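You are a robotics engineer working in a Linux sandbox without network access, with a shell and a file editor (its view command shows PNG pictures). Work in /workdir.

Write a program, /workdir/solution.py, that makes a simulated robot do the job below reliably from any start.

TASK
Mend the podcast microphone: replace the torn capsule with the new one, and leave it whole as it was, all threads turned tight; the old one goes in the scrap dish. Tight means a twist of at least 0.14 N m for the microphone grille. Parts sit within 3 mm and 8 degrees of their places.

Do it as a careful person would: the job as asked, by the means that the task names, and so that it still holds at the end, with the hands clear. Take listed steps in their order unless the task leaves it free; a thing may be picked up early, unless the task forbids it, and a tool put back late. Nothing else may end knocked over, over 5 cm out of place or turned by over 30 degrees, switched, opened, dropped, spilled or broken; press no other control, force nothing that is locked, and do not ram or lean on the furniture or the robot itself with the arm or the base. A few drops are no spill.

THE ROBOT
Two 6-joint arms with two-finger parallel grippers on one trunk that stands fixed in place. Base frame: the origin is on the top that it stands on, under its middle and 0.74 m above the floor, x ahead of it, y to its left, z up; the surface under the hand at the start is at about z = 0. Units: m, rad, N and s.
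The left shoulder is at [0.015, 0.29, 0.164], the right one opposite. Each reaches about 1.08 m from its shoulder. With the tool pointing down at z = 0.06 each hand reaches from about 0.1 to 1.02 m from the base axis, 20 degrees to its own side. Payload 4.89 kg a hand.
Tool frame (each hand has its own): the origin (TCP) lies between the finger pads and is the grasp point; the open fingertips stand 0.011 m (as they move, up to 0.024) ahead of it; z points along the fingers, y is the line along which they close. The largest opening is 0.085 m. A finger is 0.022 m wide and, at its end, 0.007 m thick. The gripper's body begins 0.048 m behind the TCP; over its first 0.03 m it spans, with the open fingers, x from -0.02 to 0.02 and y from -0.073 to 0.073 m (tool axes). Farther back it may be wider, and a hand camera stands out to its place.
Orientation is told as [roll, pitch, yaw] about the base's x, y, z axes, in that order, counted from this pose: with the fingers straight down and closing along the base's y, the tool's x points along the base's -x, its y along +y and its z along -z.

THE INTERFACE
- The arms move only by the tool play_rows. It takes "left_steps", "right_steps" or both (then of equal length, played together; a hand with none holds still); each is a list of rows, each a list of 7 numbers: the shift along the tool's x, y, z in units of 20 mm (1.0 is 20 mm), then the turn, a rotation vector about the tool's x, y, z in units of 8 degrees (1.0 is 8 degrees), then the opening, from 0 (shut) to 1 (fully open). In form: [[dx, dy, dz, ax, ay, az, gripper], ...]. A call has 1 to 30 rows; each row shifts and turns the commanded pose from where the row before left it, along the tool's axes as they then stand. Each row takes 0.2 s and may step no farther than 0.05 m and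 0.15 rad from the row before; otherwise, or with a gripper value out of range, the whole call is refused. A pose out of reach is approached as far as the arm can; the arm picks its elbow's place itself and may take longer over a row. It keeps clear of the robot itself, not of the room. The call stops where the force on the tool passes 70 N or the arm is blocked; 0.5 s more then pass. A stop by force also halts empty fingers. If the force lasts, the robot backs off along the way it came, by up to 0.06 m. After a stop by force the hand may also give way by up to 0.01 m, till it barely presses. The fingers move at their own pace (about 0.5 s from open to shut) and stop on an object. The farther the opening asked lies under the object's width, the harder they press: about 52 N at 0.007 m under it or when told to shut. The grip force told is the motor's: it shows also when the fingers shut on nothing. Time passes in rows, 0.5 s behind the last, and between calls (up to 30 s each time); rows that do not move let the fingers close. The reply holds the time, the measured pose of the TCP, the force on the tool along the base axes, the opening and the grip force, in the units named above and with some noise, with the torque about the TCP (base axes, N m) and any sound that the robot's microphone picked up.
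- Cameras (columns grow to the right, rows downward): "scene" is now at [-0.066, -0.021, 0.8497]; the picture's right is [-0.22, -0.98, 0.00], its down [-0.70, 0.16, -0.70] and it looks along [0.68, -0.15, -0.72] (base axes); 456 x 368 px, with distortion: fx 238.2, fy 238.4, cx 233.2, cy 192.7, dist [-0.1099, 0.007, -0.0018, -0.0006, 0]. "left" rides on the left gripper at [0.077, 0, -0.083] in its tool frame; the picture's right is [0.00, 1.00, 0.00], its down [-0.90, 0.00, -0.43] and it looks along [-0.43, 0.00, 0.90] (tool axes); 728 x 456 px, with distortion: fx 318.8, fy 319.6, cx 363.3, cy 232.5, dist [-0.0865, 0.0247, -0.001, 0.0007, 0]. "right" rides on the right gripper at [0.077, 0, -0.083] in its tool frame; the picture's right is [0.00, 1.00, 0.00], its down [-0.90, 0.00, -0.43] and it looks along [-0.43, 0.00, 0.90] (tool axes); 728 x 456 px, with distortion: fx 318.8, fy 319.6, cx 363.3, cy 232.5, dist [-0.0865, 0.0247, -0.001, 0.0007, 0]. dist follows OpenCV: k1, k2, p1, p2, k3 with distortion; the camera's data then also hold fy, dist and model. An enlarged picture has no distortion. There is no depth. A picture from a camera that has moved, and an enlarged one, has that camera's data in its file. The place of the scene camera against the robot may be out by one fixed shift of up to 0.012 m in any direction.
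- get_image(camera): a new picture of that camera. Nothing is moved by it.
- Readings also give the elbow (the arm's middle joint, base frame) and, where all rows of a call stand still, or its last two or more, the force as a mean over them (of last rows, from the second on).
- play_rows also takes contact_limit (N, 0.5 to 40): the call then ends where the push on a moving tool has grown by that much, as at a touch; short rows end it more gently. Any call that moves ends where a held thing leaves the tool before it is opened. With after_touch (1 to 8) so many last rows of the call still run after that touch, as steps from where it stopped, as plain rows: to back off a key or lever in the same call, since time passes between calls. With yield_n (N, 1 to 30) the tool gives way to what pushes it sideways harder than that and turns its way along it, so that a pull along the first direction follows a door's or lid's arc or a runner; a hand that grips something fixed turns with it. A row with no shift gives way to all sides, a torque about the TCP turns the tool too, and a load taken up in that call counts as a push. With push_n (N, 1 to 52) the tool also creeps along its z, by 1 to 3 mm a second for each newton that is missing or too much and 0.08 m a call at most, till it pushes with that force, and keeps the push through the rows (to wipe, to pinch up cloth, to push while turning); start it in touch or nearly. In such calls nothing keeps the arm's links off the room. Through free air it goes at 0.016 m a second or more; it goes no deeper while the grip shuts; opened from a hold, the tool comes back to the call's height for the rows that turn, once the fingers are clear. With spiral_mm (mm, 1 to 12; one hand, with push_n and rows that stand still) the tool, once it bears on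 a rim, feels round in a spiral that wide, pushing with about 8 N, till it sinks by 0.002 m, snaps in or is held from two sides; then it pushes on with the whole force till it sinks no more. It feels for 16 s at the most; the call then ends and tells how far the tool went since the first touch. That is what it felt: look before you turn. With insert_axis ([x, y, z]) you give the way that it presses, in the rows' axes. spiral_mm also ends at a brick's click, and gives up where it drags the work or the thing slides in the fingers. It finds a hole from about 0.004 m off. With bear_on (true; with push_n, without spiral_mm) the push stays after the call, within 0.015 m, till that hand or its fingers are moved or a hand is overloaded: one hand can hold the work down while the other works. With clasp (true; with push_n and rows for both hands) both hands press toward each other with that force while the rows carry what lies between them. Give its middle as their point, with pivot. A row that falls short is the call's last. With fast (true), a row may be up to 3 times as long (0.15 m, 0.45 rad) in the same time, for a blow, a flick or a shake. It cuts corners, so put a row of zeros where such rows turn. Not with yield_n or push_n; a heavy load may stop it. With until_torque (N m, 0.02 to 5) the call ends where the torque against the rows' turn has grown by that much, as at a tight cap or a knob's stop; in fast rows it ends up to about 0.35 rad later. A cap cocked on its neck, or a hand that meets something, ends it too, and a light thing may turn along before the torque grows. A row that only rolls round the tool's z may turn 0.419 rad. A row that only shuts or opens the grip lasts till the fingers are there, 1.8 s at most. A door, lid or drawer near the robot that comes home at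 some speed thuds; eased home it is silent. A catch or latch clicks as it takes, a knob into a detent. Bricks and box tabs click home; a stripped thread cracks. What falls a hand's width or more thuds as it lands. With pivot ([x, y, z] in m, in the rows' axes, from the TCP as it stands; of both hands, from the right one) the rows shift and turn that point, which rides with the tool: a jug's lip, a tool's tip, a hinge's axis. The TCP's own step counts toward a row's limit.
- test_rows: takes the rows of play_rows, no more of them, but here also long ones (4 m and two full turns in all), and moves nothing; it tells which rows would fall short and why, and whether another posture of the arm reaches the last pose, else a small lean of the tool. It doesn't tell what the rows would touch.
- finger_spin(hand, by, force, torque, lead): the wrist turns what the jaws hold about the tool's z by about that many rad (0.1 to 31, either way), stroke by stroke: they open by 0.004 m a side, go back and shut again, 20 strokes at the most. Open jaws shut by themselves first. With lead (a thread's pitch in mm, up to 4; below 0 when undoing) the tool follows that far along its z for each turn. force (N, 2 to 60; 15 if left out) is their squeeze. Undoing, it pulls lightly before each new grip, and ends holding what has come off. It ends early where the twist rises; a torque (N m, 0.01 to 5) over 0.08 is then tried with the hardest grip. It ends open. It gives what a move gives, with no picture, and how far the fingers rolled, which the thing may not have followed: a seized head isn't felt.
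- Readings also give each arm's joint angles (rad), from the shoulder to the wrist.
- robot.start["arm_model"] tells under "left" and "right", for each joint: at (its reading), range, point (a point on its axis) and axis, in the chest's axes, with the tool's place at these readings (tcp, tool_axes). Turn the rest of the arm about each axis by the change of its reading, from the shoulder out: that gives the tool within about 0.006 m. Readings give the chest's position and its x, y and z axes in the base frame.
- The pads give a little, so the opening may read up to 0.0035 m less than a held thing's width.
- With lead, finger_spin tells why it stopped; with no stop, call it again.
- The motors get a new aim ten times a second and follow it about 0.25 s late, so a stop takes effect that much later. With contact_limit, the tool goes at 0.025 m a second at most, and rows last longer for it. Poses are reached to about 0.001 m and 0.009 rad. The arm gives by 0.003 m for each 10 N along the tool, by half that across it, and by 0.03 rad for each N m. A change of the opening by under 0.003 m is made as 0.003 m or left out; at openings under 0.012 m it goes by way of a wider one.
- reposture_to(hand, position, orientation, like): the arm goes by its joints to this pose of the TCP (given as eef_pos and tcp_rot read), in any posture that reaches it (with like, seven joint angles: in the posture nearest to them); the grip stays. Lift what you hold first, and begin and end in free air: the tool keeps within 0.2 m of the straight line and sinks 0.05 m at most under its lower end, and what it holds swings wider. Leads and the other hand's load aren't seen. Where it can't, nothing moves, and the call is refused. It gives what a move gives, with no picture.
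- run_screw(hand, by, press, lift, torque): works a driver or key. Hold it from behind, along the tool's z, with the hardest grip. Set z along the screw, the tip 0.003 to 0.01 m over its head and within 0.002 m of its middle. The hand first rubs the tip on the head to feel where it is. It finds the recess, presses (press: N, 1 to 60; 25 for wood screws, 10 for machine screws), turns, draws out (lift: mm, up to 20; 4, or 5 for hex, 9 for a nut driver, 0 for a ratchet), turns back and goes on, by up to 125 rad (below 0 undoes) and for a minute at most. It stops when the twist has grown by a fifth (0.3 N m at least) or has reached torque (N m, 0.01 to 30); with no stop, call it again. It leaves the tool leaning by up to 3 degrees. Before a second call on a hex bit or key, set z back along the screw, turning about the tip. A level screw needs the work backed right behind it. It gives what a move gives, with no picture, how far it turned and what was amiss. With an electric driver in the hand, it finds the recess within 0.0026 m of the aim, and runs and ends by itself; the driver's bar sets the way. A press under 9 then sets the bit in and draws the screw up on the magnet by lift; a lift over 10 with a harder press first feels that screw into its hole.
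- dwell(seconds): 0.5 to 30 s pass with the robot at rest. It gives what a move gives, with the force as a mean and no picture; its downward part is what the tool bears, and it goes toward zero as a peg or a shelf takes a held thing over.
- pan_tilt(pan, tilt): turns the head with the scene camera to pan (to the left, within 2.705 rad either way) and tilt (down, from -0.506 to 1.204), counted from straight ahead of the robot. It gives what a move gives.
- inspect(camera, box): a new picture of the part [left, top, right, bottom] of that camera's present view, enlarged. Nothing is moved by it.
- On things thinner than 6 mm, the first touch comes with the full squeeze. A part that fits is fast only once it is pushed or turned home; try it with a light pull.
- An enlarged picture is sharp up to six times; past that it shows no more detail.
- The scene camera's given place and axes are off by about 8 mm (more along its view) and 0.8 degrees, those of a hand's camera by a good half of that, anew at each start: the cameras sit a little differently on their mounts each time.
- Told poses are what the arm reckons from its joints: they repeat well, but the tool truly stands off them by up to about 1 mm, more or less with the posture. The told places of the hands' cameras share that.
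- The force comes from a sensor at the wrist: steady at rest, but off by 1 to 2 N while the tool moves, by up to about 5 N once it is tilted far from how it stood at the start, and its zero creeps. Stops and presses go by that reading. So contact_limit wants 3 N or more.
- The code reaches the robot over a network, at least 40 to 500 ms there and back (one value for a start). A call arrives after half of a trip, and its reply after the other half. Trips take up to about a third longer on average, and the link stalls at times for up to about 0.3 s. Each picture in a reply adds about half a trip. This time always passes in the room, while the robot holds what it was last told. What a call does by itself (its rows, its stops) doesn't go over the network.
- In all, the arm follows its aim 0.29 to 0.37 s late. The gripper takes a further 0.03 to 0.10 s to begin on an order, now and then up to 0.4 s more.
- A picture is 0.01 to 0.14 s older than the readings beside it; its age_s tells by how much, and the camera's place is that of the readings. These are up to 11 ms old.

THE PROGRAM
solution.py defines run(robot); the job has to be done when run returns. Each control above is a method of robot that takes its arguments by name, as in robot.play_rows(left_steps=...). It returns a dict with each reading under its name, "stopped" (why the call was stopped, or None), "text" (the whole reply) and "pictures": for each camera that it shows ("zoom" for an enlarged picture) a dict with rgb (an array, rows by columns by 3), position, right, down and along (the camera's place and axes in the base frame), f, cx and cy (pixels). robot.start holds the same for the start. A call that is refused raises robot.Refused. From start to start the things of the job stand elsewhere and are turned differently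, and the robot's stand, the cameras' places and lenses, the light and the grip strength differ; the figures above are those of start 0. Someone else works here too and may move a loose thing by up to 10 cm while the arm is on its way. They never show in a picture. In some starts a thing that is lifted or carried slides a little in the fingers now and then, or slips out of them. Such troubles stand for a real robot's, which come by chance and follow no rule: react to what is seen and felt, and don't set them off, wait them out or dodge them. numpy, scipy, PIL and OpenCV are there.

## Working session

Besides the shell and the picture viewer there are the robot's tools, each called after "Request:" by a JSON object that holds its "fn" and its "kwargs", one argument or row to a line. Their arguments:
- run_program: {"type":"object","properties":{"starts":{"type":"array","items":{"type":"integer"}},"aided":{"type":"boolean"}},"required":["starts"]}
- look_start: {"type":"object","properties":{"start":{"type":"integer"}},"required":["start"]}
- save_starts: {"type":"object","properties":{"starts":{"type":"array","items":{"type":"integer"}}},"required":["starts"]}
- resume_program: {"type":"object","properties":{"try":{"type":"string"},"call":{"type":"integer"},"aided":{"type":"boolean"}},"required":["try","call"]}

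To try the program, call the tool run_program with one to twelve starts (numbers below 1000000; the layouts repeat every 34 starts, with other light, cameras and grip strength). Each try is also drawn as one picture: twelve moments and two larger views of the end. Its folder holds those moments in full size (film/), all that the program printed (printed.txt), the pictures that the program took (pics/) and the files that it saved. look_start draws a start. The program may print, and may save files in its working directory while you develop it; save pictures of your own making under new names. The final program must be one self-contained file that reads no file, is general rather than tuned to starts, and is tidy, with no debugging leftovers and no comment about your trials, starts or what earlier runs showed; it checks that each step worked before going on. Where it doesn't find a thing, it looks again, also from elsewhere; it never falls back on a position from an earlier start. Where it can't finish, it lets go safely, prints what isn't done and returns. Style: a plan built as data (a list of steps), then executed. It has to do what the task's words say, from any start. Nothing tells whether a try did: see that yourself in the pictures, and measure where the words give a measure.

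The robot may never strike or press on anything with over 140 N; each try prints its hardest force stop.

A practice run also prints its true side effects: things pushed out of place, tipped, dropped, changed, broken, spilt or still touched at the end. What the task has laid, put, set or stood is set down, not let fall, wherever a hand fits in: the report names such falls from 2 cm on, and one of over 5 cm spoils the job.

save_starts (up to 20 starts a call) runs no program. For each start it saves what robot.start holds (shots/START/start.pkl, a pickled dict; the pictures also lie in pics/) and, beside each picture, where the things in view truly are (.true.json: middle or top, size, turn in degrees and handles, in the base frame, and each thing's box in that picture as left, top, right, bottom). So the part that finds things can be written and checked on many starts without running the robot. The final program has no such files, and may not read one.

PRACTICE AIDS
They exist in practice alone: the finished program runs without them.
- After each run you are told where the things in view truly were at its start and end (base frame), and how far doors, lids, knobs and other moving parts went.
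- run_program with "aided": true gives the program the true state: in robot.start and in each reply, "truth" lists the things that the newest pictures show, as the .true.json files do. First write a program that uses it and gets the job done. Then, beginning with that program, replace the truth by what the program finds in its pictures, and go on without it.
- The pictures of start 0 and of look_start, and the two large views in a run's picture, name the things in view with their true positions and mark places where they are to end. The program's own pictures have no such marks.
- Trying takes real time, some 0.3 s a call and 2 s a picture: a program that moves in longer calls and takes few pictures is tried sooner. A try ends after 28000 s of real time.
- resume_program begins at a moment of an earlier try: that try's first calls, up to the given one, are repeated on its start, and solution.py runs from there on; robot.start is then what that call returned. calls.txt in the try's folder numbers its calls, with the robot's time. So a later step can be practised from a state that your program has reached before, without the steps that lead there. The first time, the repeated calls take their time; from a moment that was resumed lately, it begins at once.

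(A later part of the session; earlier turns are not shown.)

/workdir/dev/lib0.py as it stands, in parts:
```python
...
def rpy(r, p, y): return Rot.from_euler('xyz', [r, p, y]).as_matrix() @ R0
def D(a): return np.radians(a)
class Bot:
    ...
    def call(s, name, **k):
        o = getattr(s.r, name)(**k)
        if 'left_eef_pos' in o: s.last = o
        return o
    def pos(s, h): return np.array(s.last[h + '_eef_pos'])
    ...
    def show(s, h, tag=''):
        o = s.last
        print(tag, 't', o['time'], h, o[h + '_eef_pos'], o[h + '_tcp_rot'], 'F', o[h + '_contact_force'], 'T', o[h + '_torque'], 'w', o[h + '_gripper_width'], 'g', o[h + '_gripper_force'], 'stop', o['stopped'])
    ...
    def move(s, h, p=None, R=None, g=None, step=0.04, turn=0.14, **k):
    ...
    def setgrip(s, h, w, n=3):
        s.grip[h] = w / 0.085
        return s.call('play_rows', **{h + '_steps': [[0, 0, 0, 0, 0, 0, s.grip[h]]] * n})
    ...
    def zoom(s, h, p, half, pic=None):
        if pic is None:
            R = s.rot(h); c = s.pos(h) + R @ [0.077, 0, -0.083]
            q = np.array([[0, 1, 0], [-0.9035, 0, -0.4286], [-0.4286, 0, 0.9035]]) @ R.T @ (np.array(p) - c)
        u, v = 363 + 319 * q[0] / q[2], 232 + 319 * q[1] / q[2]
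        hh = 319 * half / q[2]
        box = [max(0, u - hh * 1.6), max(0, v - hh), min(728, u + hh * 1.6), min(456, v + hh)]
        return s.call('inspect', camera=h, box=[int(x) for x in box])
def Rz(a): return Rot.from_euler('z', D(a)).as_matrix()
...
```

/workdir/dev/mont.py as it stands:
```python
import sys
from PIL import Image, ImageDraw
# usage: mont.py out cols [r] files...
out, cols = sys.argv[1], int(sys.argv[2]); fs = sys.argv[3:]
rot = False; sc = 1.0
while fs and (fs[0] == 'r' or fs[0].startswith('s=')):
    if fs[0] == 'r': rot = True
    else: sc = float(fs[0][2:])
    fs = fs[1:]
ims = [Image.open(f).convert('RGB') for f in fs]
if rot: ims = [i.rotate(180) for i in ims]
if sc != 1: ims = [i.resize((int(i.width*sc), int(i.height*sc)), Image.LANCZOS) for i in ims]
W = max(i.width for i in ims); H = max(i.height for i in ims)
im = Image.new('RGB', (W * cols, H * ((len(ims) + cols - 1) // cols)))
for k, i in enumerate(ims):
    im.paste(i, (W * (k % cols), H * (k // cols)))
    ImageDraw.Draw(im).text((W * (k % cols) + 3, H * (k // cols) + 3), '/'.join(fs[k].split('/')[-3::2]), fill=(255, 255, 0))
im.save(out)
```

Request:
{"fn": "run_program", "kwargs": {
  "starts": [1,14],
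  "aided": true
}}

```text
start 1: the program ran to its end; ended at 107 s after 63 calls; force stops 0; side effects: none; picture: runs/008_start1/film.png
truly, at the start (base frame, m): foam windscreen middle [0.59, -0.015, 0.164], turned 90.0 degrees; new capsule middle [0.62, 0.185, 0.045], turned 90.0 degrees; microphone grille middle [0.59, -0.015, 0.153], turned 90.0 degrees; scrap dish top [0.61, -0.215, 0.014], turned 90.0 degrees; scrap dish middle [0.61, -0.215, 0.021], turned 90.0 degrees; podcast microphone middle [0.59, -0.015, 0.074], turned 90.0 degrees; podcast microphone tray middle [0.52, -0.015, 0.016], turned 90.0 degrees; microphone leaflet middle [0.223, -0.093, 0.133], turned 90.0 degrees
truly, at the end (base frame, m): inner pop screen middle [0.59, -0.015, 0.153], turned 91.0 degrees; foam windscreen middle [0.47, -0.316, 0.042], turned 91.0 degrees; new capsule middle [0.62, 0.185, 0.045], turned 90.0 degrees; microphone grille middle [0.471, -0.214, 0.043], turned 96.0 degrees; scrap dish top [0.61, -0.215, 0.014], turned 90.0 degrees; podcast microphone middle [0.59, -0.014, 0.074], turned 91.0 degrees; podcast microphone tray middle [0.52, -0.015, 0.016], turned 90.0 degrees; scrap dish middle [0.61, -0.215, 0.021], turned 90.0 degrees; microphone leaflet middle [0.223, -0.093, 0.133], turned 90.0 degrees
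truly, parts that move: reel deck zero button slides from 0 (shut) to 2 (open) mm: -0 at the start, -0 to -0 on the way, -0 at the end; reel deck stop button slides from 0 (shut) to 2 (open) mm: -0 at the start, -0 to -0 on the way, -0 at the end; reel deck play button slides from 0 (shut) to 2 (open) mm: -0 at the start, -0 to -0 on the way, -0 at the end; reel deck wind button slides from 0 (shut) to 2 (open) mm: -0 at the start, -0 to -0 on the way, -0 at the end
.051] F [0.1, 0.3, -0.3] T [-0.04, 0.01, -0.02] w 0.0474 g 18.0 stop None
lift t 89.7 right [0.5898, -0.0145, 0.2449] [-0.003, 0.0, 3.051] F [0.3, 0.3, -0.6] T [-0.04, 0.05, -0.02] w 0.0474 g 18.1 stop None
    {'name': 'inner pop screen', 'centre': [0.59, -0.015, 0.153], 'size': [0.038, 0.038, 0.05], 'yaw': 91.0, 'tilt': 0, 'foot_top_z': [0.128, 0.178]}
    {'name': 'foam windscreen', 'centre': [0.47, -0.316, 0.042], 'size': [0.06, 0.06, 0.064], 'yaw': 91.0, 'tilt': 0, 'foot_top_z': [0.01, 0.074]}
    {'name': 'new capsule', 'centre': [0.62, 0.185, 0.045], 'size': [0.029, 0.012, 0.043], 'yaw': 90.0, 'tilt': 0, 'foot_top_z': [0.023, 0.066]}
    {'name': 'microphone grille', 'centre': [0.59, -0.014, 0.241], 'size': [0.048, 0.048, 0.066], 'yaw': -89.0, 'tilt': 0, 'foot_top_z': [0.208, 0.274]}
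    {'name': 'scrap dish', 'top': [0.61, -0.215, 0.014], 'size': [0.102, 0.072], 'yaw': 90.0}
    {'name': 'podcast microphone', 'centre': [0.59, -0.014, 0.074], 'size': [0.13, 0.13, 0.128], 'yaw': 91.0, 'tilt': 0, 'foot_top_z': [0.01, 0.138]}
    {'name': 'scrap dish', 'centre': [0.61, -0.215, 0.021], 'size': [0.11, 0.08, 0.022], 'yaw': 90.0, 'tilt': 0, 'foot_top_z': [0.01, 0.032]}
parked t 100.1 right [0.4708, -0.2144, 0.0556] [0.002, 0.002, 0.0] F [0.1, -0.1, -0.3] T [0.01, 0.02, 0.0] w 0.0474 g 17.9 stop stopped in row 3 (right hand): the force on the tool changed by as much as was asked; the commanded pose now lies on the row's line, as far along as the tool got
    {'name': 'inner pop screen', 'centre': [0.59, -0.015, 0.153], 'size': [0.038, 0.038, 0.05], 'yaw': 91.0, 'tilt': 0, 'foot_top_z': [0.128, 0.178]}
    {'name': 'foam windscreen', 'centre': [0.47, -0.316, 0.042], 'size': [0.06, 0.06, 0.064], 'yaw': 91.0, 'tilt': 0, 'foot_top_z': [0.01, 0.074]}
    {'name': 'new capsule', 'centre': [0.62, 0.185, 0.045], 'size': [0.029, 0.012, 0.043], 'yaw': 90.0, 'tilt': 0, 'foot_top_z': [0.023, 0.066]}
    {'name': 'microphone grille', 'centre': [0.471, -0.214, 0.043], 'size': [0.048, 0.048, 0.066], 'yaw': 96.0, 'tilt': 0, 'foot_top_z': [0.01, 0.076]}
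    {'name': 'scrap dish', 'top': [0.61, -0.215, 0.014], 'size': [0.102, 0.072], 'yaw': 90.0}
    {'name': 'podcast microphone', 'centre': [0.59, -0.014, 0.074], 'size': [0.13, 0.13, 0.128], 'yaw': 91.0, 'tilt': 0, 'foot_top_z': [0.01, 0.138]}
    {'name': 'scrap dish', 'centre': [0.61, -0.215, 0.021], 'size': [0.11, 0.08, 0.022], 'yaw': 90.0, 'tilt': 0, 'foot_top_z': [0.01, 0.032]}
end 1798486697.0308235 187.00226497650146

start 14: the program ran to its end; ended at 109 s after 63 calls; force stops 0; side effects: none; picture: runs/008_start14/film.png
truly, at the start (base frame, m): foam windscreen middle [0.54, -0.065, 0.164], turned 90.0 degrees; new capsule middle [0.57, 0.135, 0.045], turned 90.0 degrees; microphone grille middle [0.54, -0.065, 0.153], turned 90.0 degrees; scrap dish top [0.56, -0.265, 0.014], turned 90.0 degrees; scrap dish middle [0.56, -0.265, 0.021], turned 90.0 degrees; podcast microphone middle [0.54, -0.065, 0.074], turned 90.0 degrees; podcast microphone tray middle [0.47, -0.065, 0.016], turned 90.0 degrees; microphone leaflet middle [0.175, -0.01, 0.133], turned 93.0 degrees
truly, at the end (base frame, m): inner pop screen middle [0.54, -0.065, 0.153], turned 90.0 degrees; foam windscreen middle [0.419, -0.366, 0.042], turned 92.0 degrees; new capsule middle [0.57, 0.135, 0.045], turned 90.0 degrees; microphone grille middle [0.418, -0.265, 0.043], turned 100.0 degrees; scrap dish top [0.56, -0.265, 0.014], turned 90.0 degrees; podcast microphone middle [0.54, -0.065, 0.074], turned 90.0 degrees; podcast microphone tray middle [0.47, -0.065, 0.016], turned 90.0 degrees; scrap dish middle [0.56, -0.265, 0.021], turned 90.0 degrees; microphone leaflet middle [0.175, -0.01, 0.133], turned 93.0 degrees
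truly, parts that move: reel deck zero button slides from 0 (shut) to 2 (open) mm: -0 at the start, -0 to -0 on the way, -0 at the end; reel deck stop button slides from 0 (shut) to 2 (open) mm: -0 at the start, -0 to -0 on the way, -0 at the end; reel deck play button slides from 0 (shut) to 2 (open) mm: -0 at the start, -0 to -0 on the way, -0 at the end; reel deck wind button slides from 0 (shut) to 2 (open) mm: -0 at the start, -0 to -0 on the way, -0 at the end
F [0.3, -0.2, -1.0] T [0.02, 0.05, -0.02] w 0.0469 g 20.2 stop None
lift t 91.6 right [0.5392, -0.0649, 0.2445] [0.002, 0.0, 3.053] F [0.2, -0.2, -0.8] T [0.02, 0.02, -0.02] w 0.0469 g 20.1 stop None
    {'name': 'inner pop screen', 'centre': [0.54, -0.065, 0.153], 'size': [0.038, 0.038, 0.05], 'yaw': 90.0, 'tilt': 0, 'foot_top_z': [0.128, 0.178]}
    {'name': 'foam windscreen', 'centre': [0.419, -0.366, 0.042], 'size': [0.06, 0.06, 0.064], 'yaw': 92.0, 'tilt': 0, 'foot_top_z': [0.01, 0.074]}
    {'name': 'new capsule', 'centre': [0.57, 0.135, 0.045], 'size': [0.029, 0.012, 0.043], 'yaw': 90.0, 'tilt': 0, 'foot_top_z': [0.023, 0.066]}
    {'name': 'microphone grille', 'centre': [0.54, -0.065, 0.241], 'size': [0.048, 0.048, 0.066], 'yaw': -85.0, 'tilt': 0, 'foot_top_z': [0.208, 0.274]}
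    {'name': 'scrap dish', 'top': [0.56, -0.265, 0.014], 'size': [0.102, 0.072], 'yaw': 90.0}
    {'name': 'podcast microphone', 'centre': [0.54, -0.065, 0.074], 'size': [0.13, 0.13, 0.128], 'yaw': 90.0, 'tilt': 0, 'foot_top_z': [0.01, 0.138]}
    {'name': 'scrap dish', 'centre': [0.56, -0.265, 0.021], 'size': [0.11, 0.08, 0.022], 'yaw': 90.0, 'tilt': 0, 'foot_top_z': [0.01, 0.032]}
parked t 102.2 right [0.4198, -0.2649, 0.0559] [0.003, -0.001, 0.004] F [0.2, -0.5, 0.0] T [0.08, -0.02, 0.01] w 0.0469 g 20.5 stop stopped in row 3 (right hand): the force on the tool changed by as much as was asked; the commanded pose now lies on the row's line, as far along as the tool got
    {'name': 'inner pop screen', 'centre': [0.54, -0.065, 0.153], 'size': [0.038, 0.038, 0.05], 'yaw': 90.0, 'tilt': 0, 'foot_top_z': [0.128, 0.178]}
    {'name': 'foam windscreen', 'centre': [0.419, -0.366, 0.042], 'size': [0.06, 0.06, 0.064], 'yaw': 92.0, 'tilt': 0, 'foot_top_z': [0.01, 0.074]}
    {'name': 'new capsule', 'centre': [0.57, 0.135, 0.045], 'size': [0.029, 0.012, 0.043], 'yaw': 90.0, 'tilt': 0, 'foot_top_z': [0.023, 0.066]}
    {'name': 'microphone grille', 'centre': [0.418, -0.265, 0.043], 'size': [0.048, 0.048, 0.066], 'yaw': 100.0, 'tilt': 0, 'foot_top_z': [0.01, 0.076]}
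    {'name': 'scrap dish', 'top': [0.56, -0.265, 0.014], 'size': [0.102, 0.072], 'yaw': 90.0}
    {'name': 'podcast microphone', 'centre': [0.54, -0.065, 0.074], 'size': [0.13, 0.13, 0.128], 'yaw': 90.0, 'tilt': 0, 'foot_top_z': [0.01, 0.138]}
    {'name': 'scrap dish', 'centre': [0.56, -0.265, 0.021], 'size': [0.11, 0.08, 0.022], 'yaw': 90.0, 'tilt': 0, 'foot_top_z': [0.01, 0.032]}
end 1798486716.9200032 206.89283514022827
```

```bash
cd /workdir; for R in $(ls -d runs/* | tail -2); do echo $R; grep -v "scrap dish\|new capsule\|tray" $R/printed.txt | cut -c1-200 ; done
```

```text
runs/008_start1
start 1798486510.0285587
 t 7.5 right [0.5903, -0.0148, 0.1722] [-0.002, 0.002, 0.0] F [0.3, -0.2, 0.6] T [0.02, 0.04, 0.01] w 0.0703 g 0.1 stop None
 t 8.8 right [0.59, -0.0155, 0.1729] [0.005, 0.001, -0.002] F [-1.4, -2.4, 2.7] T [-0.09, 0.0, -0.14] w 0.0577 g 6.9 stop None
pull t 10.1 right [0.5901, -0.0155, 0.1802] [0.007, 0.0, 0.0] F [0.3, -0.5, -4.2] T [0.08, 0.02, -0.04] w 0.0577 g 7.8 stop None
pull t 11.4 right [0.5902, -0.0153, 0.1896] [0.007, 0.0, 0.0] F [0.4, 0.5, -8.2] T [0.07, 0.11, -0.01] w 0.0577 g 6.5 stop None
pull t 12.7 right [0.5904, -0.0152, 0.2003] [0.005, -0.002, 0.0] F [0.1, 0.8, -6.7] T [-0.11, -0.03, -0.01] w 0.0577 g 6.8 stop None
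      foam windscreen [0.59, -0.015, 0.19] [0.06, 0.06, 0.064] 91.0 1 [0.157, 0.222]
pull t 14.2 right [0.5906, -0.015, 0.21] [0.007, 0.0, 0.0] F [1.1, 1.1, -9.3] T [-0.12, 0.02, -0.03] w 0.0577 g 7.0 stop None
      foam windscreen [0.591, -0.014, 0.199] [0.06, 0.06, 0.064] 91.0 0 [0.166, 0.231]
pull t 15.7 right [0.5905, -0.0151, 0.22] [0.007, 0.0, 0.0] F [-1.1, 0.1, -5.4] T [-0.02, -0.05, -0.01] w 0.0577 g 7.4 stop None
      foam windscreen [0.59, -0.014, 0.207] [0.06, 0.06, 0.064] 91.0 1 [0.175, 0.24]
pull t 17.3 right [0.5905, -0.0154, 0.2321] [0.007, 0.0, 0.0] F [0.4, -0.2, -0.2] T [0.03, 0.06, -0.03] w 0.0555 g 0.8 stop None
      foam windscreen [0.59, -0.015, 0.218] [0.06, 0.06, 0.064] 91.0 2 [0.184, 0.251]
pull t 18.9 right [0.59, -0.0151, 0.2417] [0.007, 0.0, 0.0] F [0.4, 0.5, 0.3] T [-0.08, 0.06, -0.02] w 0.0555 g 0.4 stop None
      foam windscreen [0.59, -0.015, 0.227] [0.06, 0.06, 0.064] 91.0 2 [0.194, 0.26]
 t 20.3 right [0.59, -0.0151, 0.2417] [0.007, 0.002, 0.0] F [0.3, 0.5, 0.3] T [-0.08, 0.05, -0.03] w 0.0459 g 2.1 stop None
      foam windscreen [0.59, -0.015, 0.24] [0.06, 0.06, 0.064] 91.0 2 [0.207, 0.273]
      podcast microphone [0.59, -0.014, 0.074] [0.13, 0.13, 0.128] 91.0 0 [0.01, 0.138]
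parked t 28.0 right [0.4701, -0.3162, 0.0581] [-0.004, -0.002, 0.0] F [0.3, 0.3, 0.0] T [-0.04, 0.05, -0.01] w 0.0459 g 2.1 stop stopped in row 3 (right hand): the force on the tool changed by as much
      foam windscreen [0.47, -0.316, 0.042] [0.06, 0.06, 0.064] 91.0 0 [0.01, 0.074]
      podcast microphone [0.59, -0.014, 0.074] [0.13, 0.13, 0.128] 91.0 0 [0.01, 0.138]
 t 38.7 right [0.5894, -0.0141, 0.1657] [0.0, 0.004, -2.442] F [-0.2, 0.0, 0.2] T [0.01, -0.02, -0.01] w 0.0581 g 0.0 stop None
grip t 40.0 right [0.5898, -0.0145, 0.1659] [0.0, 0.002, -2.442] F [-0.2, -0.5, 2.8] T [-0.02, 0.02, -0.01] w 0.0474 g 18.8 stop None
turned t 43.6 right [0.59, -0.0148, 0.1668] [0.002, -0.002, 3.052] F [0.4, 0.9, 0.8] T [-0.26, -0.02, -0.04] w 0.0474 g 17.9 stop None
tug t 45.1 right [0.59, -0.0148, 0.1669] [0.0, -0.002, 3.054] F [0.9, 0.8, -5.3] T [-0.23, 0.0, -0.01] w 0.0474 g 17.9 stop None
back t 51.2 right [0.5895, -0.0147, 0.1668] [-0.004, 0.002, -2.447] F [-0.1, 0.2, 0.2] T [-0.04, -0.01, 0.0] w 0.0588 g 0.1 stop None
grip t 52.7 right [0.5897, -0.0149, 0.1671] [-0.002, 0.002, -2.447] F [-0.2, -0.4, 0.0] T [0.01, -0.04, -0.01] w 0.0474 g 17.7 stop None
turned t 56.4 right [0.5897, -0.0146, 0.1677] [0.002, 0.0, 3.049] F [0.2, 0.4, 0.9] T [-0.07, 0.05, -0.05] w 0.0474 g 18.3 stop None
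tug t 57.9 right [0.5897, -0.0146, 0.1678] [0.002, 0.0, 3.049] F [0.6, 0.4, -5.4] T [-0.05, 0.0, -0.01] w 0.0474 g 18.0 stop None
back t 63.9 right [0.5898, -0.0144, 0.1677] [0.0, 0.003, -2.443] F [0.2, -0.1, 0.0] T [0.0, 0.03, -0.01] w 0.0588 g 0.0 stop None
grip t 65.3 right [0.5899, -0.0145, 0.1679] [0.0, 0.003, -2.443] F [0.3, -0.1, 0.5] T [-0.02, 0.05, -0.01] w 0.0474 g 17.9 stop None
turned t 69.0 right [0.59, -0.0146, 0.1689] [0.002, -0.002, 3.049] F [0.9, 0.4, -2.0] T [-0.01, 0.08, -0.05] w 0.0474 g 17.8 stop None
tug t 70.5 right [0.59, -0.0146, 0.1689] [0.002, -0.002, 3.049] F [0.7, 0.0, -5.3] T [0.03, 0.06, -0.02] w 0.0474 g 18.6 stop None
back t 76.4 right [0.5895, -0.0145, 0.1692] [-0.002, 0.002, -2.449] F [0.2, 0.5, 0.3] T [-0.08, 0.03, -0.01] w 0.0588 g 0.0 stop None
grip t 77.9 right [0.5899, -0.0146, 0.1692] [-0.002, 0.002, -2.449] F [0.4, 0.2, 0.5] T [-0.06, 0.04, -0.01] w 0.0474 g 17.9 stop None
turned t 81.6 right [0.5896, -0.0145, 0.1709] [-0.003, 0.002, 3.051] F [0.2, 0.1, 0.2] T [-0.01, 0.03, -0.01] w 0.0474 g 18.1 stop None
tug t 83.0 right [0.5896, -0.0147, 0.1725] [-0.003, 0.0, 3.051] F [0.5, 0.2, -0.1] T [-0.03, 0.08, -0.01] w 0.0474 g 18.2 stop None
lift t 84.7 right [0.5898, -0.0145, 0.1913] [-0.003, 0.0, 3.051] F [0.2, 0.2, -0.1] T [-0.03, 0.03, -0.02] w 0.0474 g 18.2 stop None
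lift t 86.4 right [0.5898, -0.0145, 0.2089] [-0.003, 0.0, 3.051] F [0.5, 0.4, -0.8] T [-0.06, 0.08, -0.03] w 0.0474 g 18.0 stop None
lift t 88.0 right [0.5897, -0.0145, 0.227] [-0.003, 0.0, 3.051] F [0.1, 0.3, -0.3] T [-0.04, 0.01, -0.02] w 0.0474 g 18.0 stop None
lift t 89.7 right [0.5898, -0.0145, 0.2449] [-0.003, 0.0, 3.051] F [0.3, 0.3, -0.6] T [-0.04, 0.05, -0.02] w 0.0474 g 18.1 stop None
    {'name': 'inner pop screen', 'centre': [0.59, -0.015, 0.153], 'size': [0.038, 0.038, 0.05], 'yaw': 91.0, 'tilt': 0, 'foot_top_z': [0.128, 0.178]}
    {'name': 'foam windscreen', 'centre': [0.47, -0.316, 0.042], 'size': [0.06, 0.06, 0.064], 'yaw': 91.0, 'tilt': 0, 'foot_top_z': [0.01, 0.074]}
    {'name': 'microphone grille', 'centre': [0.59, -0.014, 0.241], 'size': [0.048, 0.048, 0.066], 'yaw': -89.0, 'tilt': 0, 'foot_top_z': [0.208, 0.274]}
    {'name': 'podcast microphone', 'centre': [0.59, -0.014, 0.074], 'size': [0.13, 0.13, 0.128], 'yaw': 91.0, 'tilt': 0, 'foot_top_z': [0.01, 0.138]}
parked t 100.1 right [0.4708, -0.2144, 0.0556] [0.002, 0.002, 0.0] F [0.1, -0.1, -0.3] T [0.01, 0.02, 0.0] w 0.0474 g 17.9 stop stopped in row 3 (right hand): the force on the tool changed by as much 
    {'name': 'inner pop screen', 'centre': [0.59, -0.015, 0.153], 'size': [0.038, 0.038, 0.05], 'yaw': 91.0, 'tilt': 0, 'foot_top_z': [0.128, 0.178]}
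    {'name': 'foam windscreen', 'centre': [0.47, -0.316, 0.042], 'size': [0.06, 0.06, 0.064], 'yaw': 91.0, 'tilt': 0, 'foot_top_z': [0.01, 0.074]}
    {'name': 'microphone grille', 'centre': [0.471, -0.214, 0.043], 'size': [0.048, 0.048, 0.066], 'yaw': 96.0, 'tilt': 0, 'foot_top_z': [0.01, 0.076]}
    {'name': 'podcast microphone', 'centre': [0.59, -0.014, 0.074], 'size': [0.13, 0.13, 0.128], 'yaw': 91.0, 'tilt': 0, 'foot_top_z': [0.01, 0.138]}
end 1798486697.0308235 187.00226497650146
runs/008_start14
start 1798486510.0271683
 t 8.0 right [0.5399, -0.0654, 0.172] [0.0, 0.0, 0.002] F [0.4, -0.4, 0.1] T [0.05, 0.05, 0.01] w 0.0704 g 0.1 stop None
 t 9.3 right [0.5397, -0.0648, 0.1726] [0.003, -0.002, 0.004] F [-0.3, 2.4, 1.5] T [0.08, 0.02, 0.13] w 0.0576 g 6.0 stop None
pull t 10.6 right [0.5397, -0.0649, 0.1791] [0.001, 0.002, 0.002] F [-0.6, 4.4, -6.6] T [0.02, -0.03, 0.1] w 0.0572 g 6.2 stop None
pull t 11.9 right [0.54, -0.0648, 0.1887] [0.002, 0.003, -0.005] F [-0.1, 3.1, -6.4] T [0.04, 0.03, 0.02] w 0.0576 g 5.8 stop None
pull t 13.2 right [0.5397, -0.0652, 0.199] [0.002, 0.003, -0.005] F [-1.0, 4.1, -5.9] T [0.01, 0.0, -0.03] w 0.0572 g 6.1 stop None
      foam windscreen [0.54, -0.065, 0.186] [0.06, 0.06, 0.064] 91.0 0 [0.154, 0.218]
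pull t 15.0 right [0.5399, -0.0652, 0.2091] [0.002, 0.003, -0.005] F [-0.4, 3.5, -6.6] T [-0.09, 0.0, -0.05] w 0.0572 g 5.9 stop None
      foam windscreen [0.54, -0.065, 0.193] [0.06, 0.06, 0.064] 91.0 0 [0.161, 0.225]
pull t 16.6 right [0.5406, -0.065, 0.2199] [0.002, 0.002, -0.005] F [0.0, 2.5, -6.5] T [0.07, 0.01, -0.01] w 0.0576 g 6.4 stop None
      foam windscreen [0.54, -0.065, 0.201] [0.06, 0.06, 0.064] 91.0 1 [0.168, 0.233]
pull t 18.2 right [0.54, -0.0658, 0.2302] [0.004, 0.0, -0.003] F [-0.5, 2.5, -8.2] T [0.12, -0.07, 0.0] w 0.0576 g 6.0 stop None
      foam windscreen [0.54, -0.066, 0.209] [0.06, 0.06, 0.064] 91.0 1 [0.176, 0.242]
pull t 19.9 right [0.5404, -0.0656, 0.2426] [0.002, 0.0, -0.005] F [0.1, -0.3, -0.4] T [0.05, 0.01, -0.02] w 0.0557 g 0.9 stop None
      foam windscreen [0.54, -0.066, 0.218] [0.06, 0.06, 0.064] 91.0 1 [0.186, 0.25]
 t 21.8 right [0.5402, -0.0657, 0.2428] [0.0, 0.0, -0.005] F [0.1, -1.2, 1.2] T [-0.02, 0.0, -0.02] w 0.0469 g 3.5 stop None
      foam windscreen [0.541, -0.066, 0.232] [0.06, 0.06, 0.064] 92.0 0 [0.2, 0.264]
      podcast microphone [0.54, -0.065, 0.074] [0.13, 0.13, 0.128] 90.0 0 [0.01, 0.138]
parked t 29.4 right [0.4199, -0.3663, 0.0662] [0.0, -0.002, 0.005] F [0.1, -0.1, -0.2] T [0.03, 0.0, 0.0] w 0.0469 g 3.1 stop stopped in row 2 (right hand): the force on the tool changed by as much as
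      foam windscreen [0.42, -0.366, 0.042] [0.06, 0.06, 0.064] 92.0 0 [0.01, 0.074]
      podcast microphone [0.54, -0.065, 0.074] [0.13, 0.13, 0.128] 90.0 0 [0.01, 0.138]
 t 40.3 right [0.5397, -0.0652, 0.1652] [-0.004, -0.002, -2.445] F [0.2, -0.1, 0.1] T [0.01, 0.03, 0.0] w 0.0583 g 0.0 stop None
grip t 41.5 right [0.5399, -0.0656, 0.1653] [-0.004, -0.002, -2.444] F [0.3, -0.5, 0.1] T [0.01, 0.01, -0.01] w 0.0473 g 20.5 stop None
turned t 45.2 right [0.5403, -0.0647, 0.1661] [0.0, -0.002, 3.058] F [3.1, -0.6, 0.1] T [0.03, -0.14, -0.03] w 0.0473 g 19.6 stop None
tug t 46.7 right [0.5402, -0.0647, 0.1661] [0.002, -0.002, 3.058] F [4.3, 0.2, -4.5] T [0.06, -0.14, -0.04] w 0.0473 g 19.6 stop None
back t 52.7 right [0.539, -0.0655, 0.166] [-0.003, -0.005, -2.449] F [-0.2, -0.1, -0.2] T [0.02, -0.04, 0.0] w 0.0583 g 0.0 stop None
grip t 54.4 right [0.5394, -0.0659, 0.1663] [-0.002, -0.005, -2.447] F [0.1, -0.5, 0.0] T [-0.01, -0.03, 0.0] w 0.0469 g 20.0 stop None
turned t 58.0 right [0.5392, -0.0648, 0.1672] [-0.003, 0.0, 3.054] F [0.2, 2.7, -2.1] T [0.01, -0.03, -0.04] w 0.0469 g 19.5 stop None
tug t 59.5 right [0.5393, -0.0648, 0.1672] [-0.002, 0.0, 3.051] F [0.3, 0.3, -5.1] T [0.01, -0.03, 0.03] w 0.0469 g 20.1 stop None
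back t 65.6 right [0.5391, -0.0649, 0.1679] [-0.002, -0.004, -2.446] F [-0.1, -0.1, -0.4] T [0.01, -0.02, 0.0] w 0.0581 g 0.0 stop None
grip t 67.0 right [0.5398, -0.0655, 0.1681] [0.002, -0.004, -2.443] F [0.2, -0.1, 0.0] T [-0.01, 0.0, 0.0] w 0.0469 g 20.4 stop None
turned t 70.8 right [0.5395, -0.0647, 0.169] [-0.002, 0.0, 3.056] F [0.3, 2.8, 0.0] T [0.01, 0.01, -0.04] w 0.0469 g 20.6 stop None
tug t 72.2 right [0.5395, -0.0647, 0.1691] [0.0, 0.0, 3.051] F [0.8, 0.2, -4.4] T [0.01, 0.01, 0.02] w 0.0469 g 20.6 stop None
back t 78.2 right [0.5393, -0.0646, 0.169] [-0.002, -0.005, -2.449] F [0.0, -0.4, -0.2] T [0.06, -0.01, 0.0] w 0.0581 g 0.1 stop None
grip t 79.7 right [0.5399, -0.0651, 0.1693] [0.0, -0.004, -2.445] F [0.3, -0.6, 0.1] T [0.06, 0.0, 0.0] w 0.0469 g 20.3 stop None
turned t 83.4 right [0.5392, -0.0648, 0.1703] [0.002, 0.0, 3.053] F [0.0, -0.2, -0.3] T [0.04, -0.02, -0.01] w 0.0469 g 20.6 stop None
tug t 84.9 right [0.5396, -0.0651, 0.1721] [0.002, 0.0, 3.053] F [0.2, -0.5, -0.9] T [0.07, 0.02, -0.02] w 0.0469 g 20.6 stop None
lift t 86.6 right [0.5396, -0.0649, 0.1907] [0.002, 0.0, 3.053] F [0.0, -0.1, -1.1] T [0.03, 0.0, -0.01] w 0.0469 g 20.0 stop None
lift t 88.2 right [0.5392, -0.0651, 0.2087] [0.002, 0.0, 3.053] F [0.4, -0.3, -1.0] T [0.05, 0.04, -0.02] w 0.0469 g 20.6 stop None
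lift t 89.9 right [0.5393, -0.0648, 0.2262] [0.002, 0.0, 3.053] F [0.3, -0.2, -1.0] T [0.02, 0.05, -0.02] w 0.0469 g 20.2 stop None
lift t 91.6 right [0.5392, -0.0649, 0.2445] [0.002, 0.0, 3.053] F [0.2, -0.2, -0.8] T [0.02, 0.02, -0.02] w 0.0469 g 20.1 stop None
    {'name': 'inner pop screen', 'centre': [0.54, -0.065, 0.153], 'size': [0.038, 0.038, 0.05], 'yaw': 90.0, 'tilt': 0, 'foot_top_z': [0.128, 0.178]}
    {'name': 'foam windscreen', 'centre': [0.419, -0.366, 0.042], 'size': [0.06, 0.06, 0.064], 'yaw': 92.0, 'tilt': 0, 'foot_top_z': [0.01, 0.074]}
    {'name': 'microphone grille', 'centre': [0.54, -0.065, 0.241], 'size': [0.048, 0.048, 0.066], 'yaw': -85.0, 'tilt': 0, 'foot_top_z': [0.208, 0.274]}
    {'name': 'podcast microphone', 'centre': [0.54, -0.065, 0.074], 'size': [0.13, 0.13, 0.128], 'yaw': 90.0, 'tilt': 0, 'foot_top_z': [0.01, 0.138]}
parked t 102.2 right [0.4198, -0.2649, 0.0559] [0.003, -0.001, 0.004] F [0.2, -0.5, 0.0] T [0.08, -0.02, 0.01] w 0.0469 g 20.5 stop stopped in row 3 (right hand): the force on the tool changed by as m
    {'name': 'inner pop screen', 'centre': [0.54, -0.065, 0.153], 'size': [0.038, 0.038, 0.05], 'yaw': 90.0, 'tilt': 0, 'foot_top_z': [0.128, 0.178]}
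    {'name': 'foam windscreen', 'centre': [0.419, -0.366, 0.042], 'size': [0.06, 0.06, 0.064], 'yaw': 92.0, 'tilt': 0, 'foot_top_z': [0.01, 0.074]}
    {'name': 'microphone grille', 'centre': [0.418, -0.265, 0.043], 'size': [0.048, 0.048, 0.066], 'yaw': 100.0, 'tilt': 0, 'foot_top_z': [0.01, 0.076]}
    {'name': 'podcast microphone', 'centre': [0.54, -0.065, 0.074], 'size': [0.13, 0.13, 0.128], 'yaw': 90.0, 'tilt': 0, 'foot_top_z': [0.01, 0.138]}
end 1798486716.9200032 206.89283514022827
```

```bash
cd /workdir; P=runs/008_start1/pics; python3 dev/mont.py /tmp/m.png 2 r $(ls $P/*.png | sort | tail -4); cat > dev/e6.py <<'EOF'
import time
def things(o): return {t['name']: t for t in o['truth'] if 'centre' in t}
def brief(o, *keys):
    for n, t in things(o).items():
        if any(k in n for k in keys): print('     ', n, t['centre'], t.get('size'), t.get('yaw'), t.get('tilt'), t.get('foot_top_z'))
def run(robot):
    b = Bot(robot); T0 = time.time()
    M = np.array([0.59, -0.0145, 0])
    def go(p, R=None, **k):
        for i in range(3):
            o = b.move('right', p, R, **k)
            if not o['stopped']: return o
            b.show('right', 'STOP')
            if 'left the tool' not in o['stopped']: raise RuntimeError
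    def rel(dz, n=1, still=0, **k):
        g = b.grip['right']
        return b.call('play_rows', right_steps=[[0, 0, -dz / n / 0.02, 0, 0, 0, g]] * n + [[0, 0, 0, 0, 0, 0, g]] * still, **k)
    def park(P, zlow):
        z = b.pos('right')[2]
        go(P + [0, 0, z], rpy(0, 0, 0)); go(P + [0, 0, zlow])
        rel(-0.04, 4, contact_limit=3); b.show('right', 'parked')
    go(M + [0, 0, 0.166], rpy(0, 0, 0), g=0.05 / 0.085); b.show('right')
    for w in (0.040, 0.036):
        b.setgrip('right', w, 1); b.show('right', 'grip')
    for i in range(6):
        rel(0.002, 1, 2); b.show('right', 'pull')
    rel(0.05, 8); b.show('right')
    o = b.zoom('left', M + [0, 0, 0.175], 0.05); brief(o, 'pop', 'torn', 'podcast microphone')
    b.call('get_image', camera='right')
    park(M + [-0.12, -0.10, 0], 0.07)
    b.setgrip('right', 0.06, 1); rel(0.18, 5)
    go(M + [0, 0, 0.22], rpy(0, 0, 0))
    o = b.call('get_image', camera='right'); brief(o, 'pop', 'torn', 'podcast microphone')
    b.zoom('right', M + [0, 0, 0.15], 0.03)
    o = b.zoom('left', M + [0, 0, 0.15], 0.03)
    C = np.array(things(o)['torn capsule']['centre']); top = things(o)['torn capsule']['foot_top_z'][1]
    go([C[0], C[1], top - 0.0145 + 0.008], g=0.042 / 0.085); b.show('right')
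    b.setgrip('right', 0.024, 1); b.show('right', 'grip')
    b.zoom('right', M + [0, 0, 0.15], 0.03)
    o = b.zoom('left', M + [0, 0, 0.15], 0.03)
    for i in range(14):
        rel(0.0015, 1, 2); b.show('right', 'pull')
    o = b.zoom('left', M + [0, 0, 0.16], 0.03); brief(o, 'torn', 'podcast microphone')
    rel(0.03, 2)
    b.zoom('right', M + [0, 0, 0.175], 0.045)
    go(M + [0, -0.08, 0.22])
    b.move('left', b.pos('left') + [0, -0.02, 0.04], Rz(-90) @ rpy(0, D(-25), 0))
    o = b.zoom('left', M + [0, 0, 0.138], 0.02)
EOF
cat dev/lib0.py dev/e6.py > solution.py; tail -3 runs/008_start1/calls.txt
```

```text
61 105.9 s get_image
62 106.2 s inspect
63 106.4 s inspect
```

View /tmp/m.png

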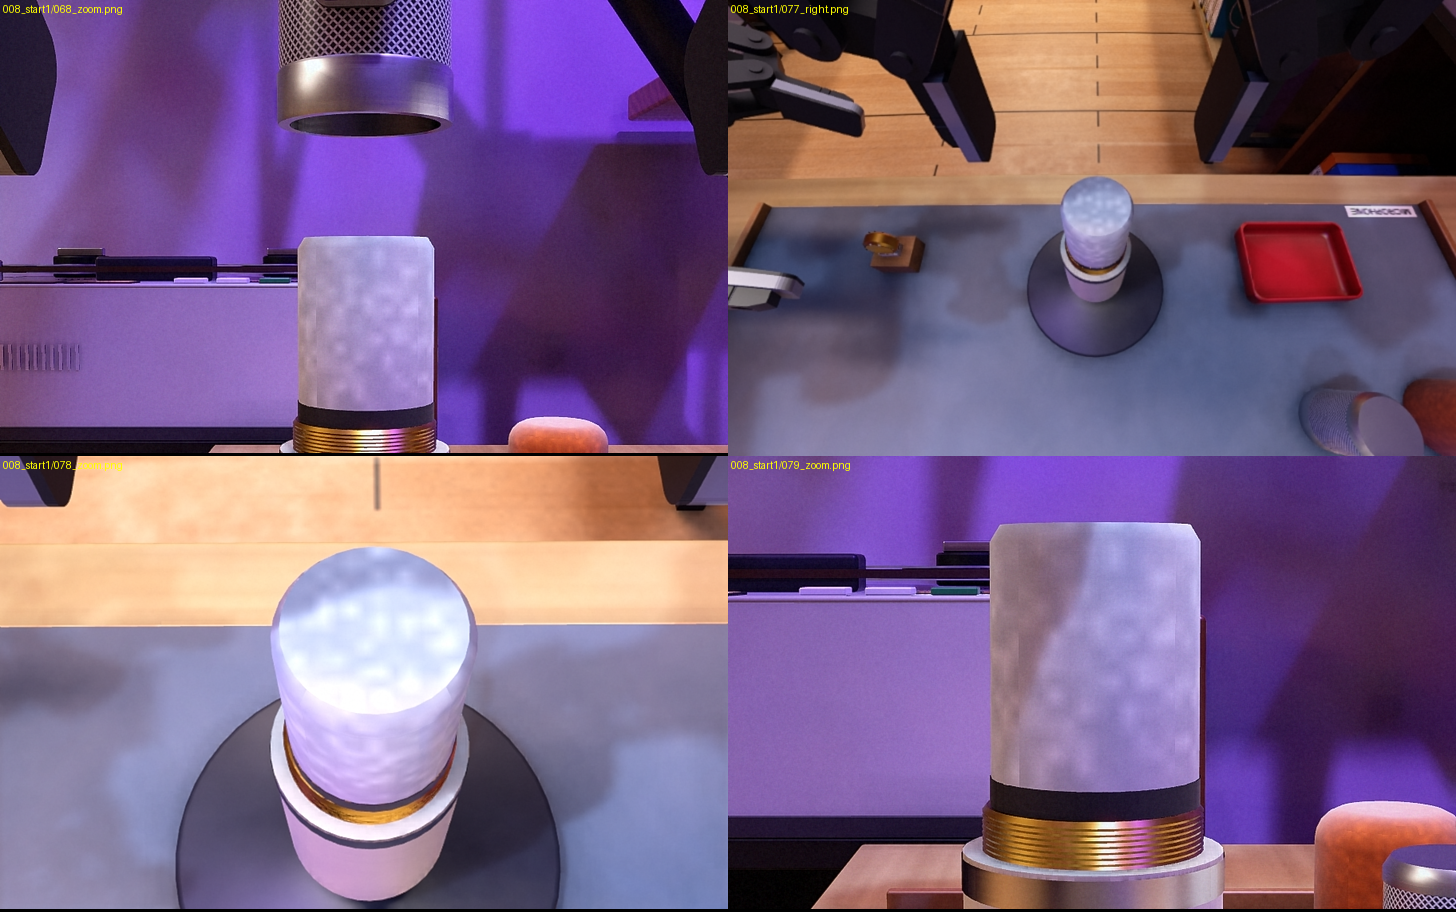

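Request:
{"fn": "resume_program", "kwargs": {
  "try": "runs/008_start1",
  "call": 63,
  "aided": true
}}

```text
start 1: the program ran to its end; ended at 163 s after 45 calls; force stops 0; side effects: mic body was pushed out of place; mic capsule old is still touched; picture: runs/009_start1/film.png
truly, at the start (base frame, m): foam windscreen middle [0.59, -0.015, 0.164], turned 90.0 degrees; new capsule middle [0.62, 0.185, 0.045], turned 90.0 degrees; microphone grille middle [0.59, -0.015, 0.153], turned 90.0 degrees; scrap dish top [0.61, -0.215, 0.014], turned 90.0 degrees; scrap dish middle [0.61, -0.215, 0.021], turned 90.0 degrees; podcast microphone middle [0.59, -0.015, 0.074], turned 90.0 degrees; podcast microphone tray middle [0.52, -0.015, 0.016], turned 90.0 degrees; microphone leaflet middle [0.223, -0.093, 0.133], turned 90.0 degrees
truly, at the end (base frame, m): inner pop screen middle [0.47, -0.114, 0.035], turned 97.0 degrees; foam windscreen middle [0.47, -0.316, 0.042], turned 91.0 degrees; new capsule middle [0.62, 0.185, 0.045], turned 90.0 degrees; microphone grille middle [0.471, -0.214, 0.043], turned 96.0 degrees; torn capsule middle [0.59, -0.094, 0.2], turned 90.0 degrees; scrap dish top [0.61, -0.215, 0.014], turned 90.0 degrees; podcast microphone middle [0.59, -0.097, 0.124], turned 90.0 degrees; scrap dish middle [0.61, -0.215, 0.021], turned 90.0 degrees; podcast microphone tray middle [0.52, -0.015, 0.016], turned 90.0 degrees; microphone leaflet middle [0.223, -0.093, 0.133], turned 90.0 degrees
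truly, parts that move: reel deck zero button slides from 0 (shut) to 2 (open) mm: -0 at the start, -0 to -0 on the way, -0 at the end; reel deck stop button slides from 0 (shut) to 2 (open) mm: -0 at the start, -0 to -0 on the way, -0 at the end; reel deck play button slides from 0 (shut) to 2 (open) mm: -0 at the start, -0 to -0 on the way, -0 at the end; reel deck wind button slides from 0 (shut) to 2 (open) mm: -0 at the start, -0 to -0 on the way, -0 at the end
] 91.0 0 [0.01, 0.138]
      podcast microphone tray [0.52, -0.015, 0.016] [0.78, 0.33, 0.032] 90.0 0 [0.0, 0.032]
 t 134.5 right [0.5898, -0.014, 0.1661] [0.0, 0.002, 0.002] F [0.3, 0.0, 0.1] T [0.0, 0.04, 0.0] w 0.0425 g 0.1 stop None
grip t 136.0 right [0.5895, -0.0146, 0.1661] [0.0, 0.002, 0.002] F [-0.2, -3.7, 0.7] T [0.02, 0.05, 0.01] w 0.0289 g 22.0 stop None
pull t 138.1 right [0.5895, -0.0147, 0.1661] [0.0, 0.002, 0.002] F [0.4, -0.6, -2.8] T [0.01, 0.04, 0.0] w 0.0289 g 21.8 stop None
pull t 139.5 right [0.5895, -0.0146, 0.1661] [0.0, 0.002, 0.002] F [-0.9, -3.7, -3.4] T [0.02, 0.06, 0.02] w 0.0289 g 22.3 stop None
pull t 141.0 right [0.5895, -0.0146, 0.1661] [0.0, 0.002, 0.002] F [0.6, -0.2, -11.4] T [0.0, 0.03, 0.0] w 0.0289 g 21.6 stop None
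pull t 142.5 right [0.5896, -0.0145, 0.1662] [0.0, 0.003, 0.0] F [0.9, -0.2, -18.3] T [-0.01, 0.1, -0.01] w 0.0289 g 21.5 stop None
pull t 143.9 right [0.5897, -0.0146, 0.1672] [0.0, 0.003, 0.002] F [0.5, 0.2, -18.9] T [-0.02, 0.06, -0.01] w 0.0289 g 22.1 stop None
pull t 145.4 right [0.5898, -0.0145, 0.1679] [0.0, 0.003, 0.002] F [0.7, -0.2, -18.9] T [0.03, 0.1, -0.02] w 0.0289 g 22.1 stop None
pull t 146.8 right [0.5895, -0.0144, 0.1698] [0.0, 0.003, 0.002] F [0.2, -0.1, -18.9] T [0.02, 0.03, -0.02] w 0.0289 g 21.8 stop None
pull t 148.3 right [0.5902, -0.0147, 0.1717] [0.0, 0.003, 0.002] F [-0.2, 0.0, -19.0] T [-0.01, -0.02, -0.02] w 0.0289 g 21.8 stop None
pull t 149.8 right [0.59, -0.0144, 0.173] [0.0, 0.003, 0.002] F [-0.4, -0.1, -18.8] T [0.02, -0.05, -0.02] w 0.0289 g 22.3 stop None
pull t 151.2 right [0.5898, -0.0145, 0.175] [0.0, 0.003, 0.002] F [0.5, 0.5, -18.5] T [-0.07, 0.09, -0.03] w 0.0289 g 21.5 stop None
pull t 152.7 right [0.5901, -0.0147, 0.1756] [0.0, 0.003, 0.002] F [0.1, -0.1, -18.8] T [0.01, 0.03, -0.03] w 0.0289 g 22.0 stop None
pull t 154.2 right [0.5898, -0.0145, 0.178] [0.0, 0.003, 0.002] F [0.3, 0.6, -18.9] T [-0.08, 0.05, -0.03] w 0.0289 g 22.1 stop None
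pull t 155.7 right [0.59, -0.0147, 0.1787] [0.0, 0.003, 0.002] F [0.4, 0.1, -19.0] T [-0.01, 0.08, -0.03] w 0.0289 g 22.3 stop None
pull t 157.1 right [0.5899, -0.0145, 0.1805] [0.0, 0.003, 0.002] F [0.2, 0.2, -19.5] T [-0.04, 0.05, -0.03] w 0.0289 g 22.1 stop None
      torn capsule [0.591, -0.014, 0.165] [0.029, 0.012, 0.043] 92.0 0 [0.144, 0.187]
      podcast microphone [0.591, -0.014, 0.088] [0.13, 0.13, 0.128] 92.0 0 [0.024, 0.153]
      podcast microphone tray [0.52, -0.015, 0.016] [0.78, 0.33, 0.032] 90.0 0 [0.0, 0.032]
```

```bash
cd /workdir; grep -v tray runs/009_start1/printed.txt | head -22 | cut -c1-200; P=runs/009_start1/pics; ls $P | grep png | tr '\n' ' '; python3 dev/mont.py /tmp/m.png 2 r $(ls $P/*.png | sort | tail -10 | head -8)
```

```text
 t 107.8 right [0.5907, -0.0156, 0.1662] [0.0, -0.006, 0.0] F [-0.2, -0.3, 0.1] T [0.04, -0.02, 0.0] w 0.0503 g 0.1 stop None
grip t 109.1 right [0.5906, -0.0156, 0.1662] [0.0, -0.006, 0.0] F [-0.1, -0.1, 0.0] T [0.01, 0.0, 0.0] w 0.0403 g 0.1 stop None
grip t 110.5 right [0.5906, -0.0155, 0.1663] [0.0, -0.006, 0.0] F [-0.1, -0.2, 0.2] T [0.02, 0.01, 0.0] w 0.0385 g 17.4 stop None
pull t 112.0 right [0.5905, -0.0154, 0.1686] [0.0, -0.006, 0.0] F [0.2, 0.1, -0.6] T [-0.03, 0.04, 0.0] w 0.0385 g 18.3 stop None
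pull t 113.4 right [0.5903, -0.0153, 0.1704] [0.0, -0.006, 0.0] F [0.8, -0.2, 0.4] T [0.04, 0.12, -0.01] w 0.0385 g 17.4 stop None
pull t 114.9 right [0.5905, -0.0155, 0.1723] [0.0, -0.006, 0.0] F [0.5, 0.3, -0.1] T [-0.04, 0.08, -0.02] w 0.0385 g 17.1 stop None
pull t 116.4 right [0.5904, -0.0155, 0.1744] [0.0, -0.006, 0.0] F [0.0, -0.1, -0.1] T [0.01, 0.01, -0.02] w 0.0385 g 17.1 stop None
pull t 117.8 right [0.5906, -0.0154, 0.176] [0.0, -0.006, 0.0] F [0.1, -0.3, 0.1] T [0.05, 0.03, -0.02] w 0.0385 g 17.0 stop None
pull t 119.3 right [0.5908, -0.0154, 0.1781] [0.0, -0.006, 0.0] F [0.4, 0.1, 0.0] T [-0.02, 0.07, -0.02] w 0.0385 g 17.0 stop None
 t 121.8 right [0.5902, -0.0154, 0.2276] [0.0, -0.006, 0.0] F [0.6, 0.2, 0.0] T [-0.02, 0.08, -0.02] w 0.0385 g 17.1 stop None
      inner pop screen [0.59, -0.015, 0.215] [0.038, 0.038, 0.05] 93.0 0 [0.19, 0.24]
      torn capsule [0.59, -0.014, 0.151] [0.029, 0.012, 0.043] 91.0 0 [0.129, 0.172]
      podcast microphone [0.59, -0.014, 0.074] [0.13, 0.13, 0.128] 91.0 0 [0.01, 0.138]
parked t 127.7 right [0.4699, -0.1144, 0.0481] [-0.005, 0.001, 0.002] F [0.1, -0.1, 1.3] T [-0.03, 0.02, 0.01] w 0.0381 g 16.3 stop stopped in row 4 (right hand): the force on the tool changed by as m
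      inner pop screen [0.47, -0.114, 0.035] [0.038, 0.038, 0.05] 97.0 0 [0.01, 0.06]
      torn capsule [0.59, -0.014, 0.151] [0.029, 0.012, 0.043] 91.0 0 [0.129, 0.172]
      podcast microphone [0.59, -0.014, 0.074] [0.13, 0.13, 0.128] 91.0 0 [0.01, 0.138]
 t 134.5 right [0.5898, -0.014, 0.1661] [0.0, 0.002, 0.002] F [0.3, 0.0, 0.1] T [0.0, 0.04, 0.0] w 0.0425 g 0.1 stop None
grip t 136.0 right [0.5895, -0.0146, 0.1661] [0.0, 0.002, 0.002] F [-0.2, -3.7, 0.7] T [0.02, 0.05, 0.01] w 0.0289 g 22.0 stop None
pull t 138.1 right [0.5895, -0.0147, 0.1661] [0.0, 0.002, 0.002] F [0.4, -0.6, -2.8] T [0.01, 0.04, 0.0] w 0.0289 g 21.8 stop None
pull t 139.5 right [0.5895, -0.0146, 0.1661] [0.0, 0.002, 0.002] F [-0.9, -3.7, -3.4] T [0.02, 0.06, 0.02] w 0.0289 g 22.3 stop None
pull t 141.0 right [0.5895, -0.0146, 0.1661] [0.0, 0.002, 0.002] F [0.6, -0.2, -11.4] T [0.0, 0.03, 0.0] w 0.0289 g 21.6 stop None
080_zoom.png 094_zoom.png 095_right.png 103_right.png 104_zoom.png 105_zoom.png 109_zoom.png 110_zoom.png 127_zoom.png 129_zoom.png 133_zoom.png 
```

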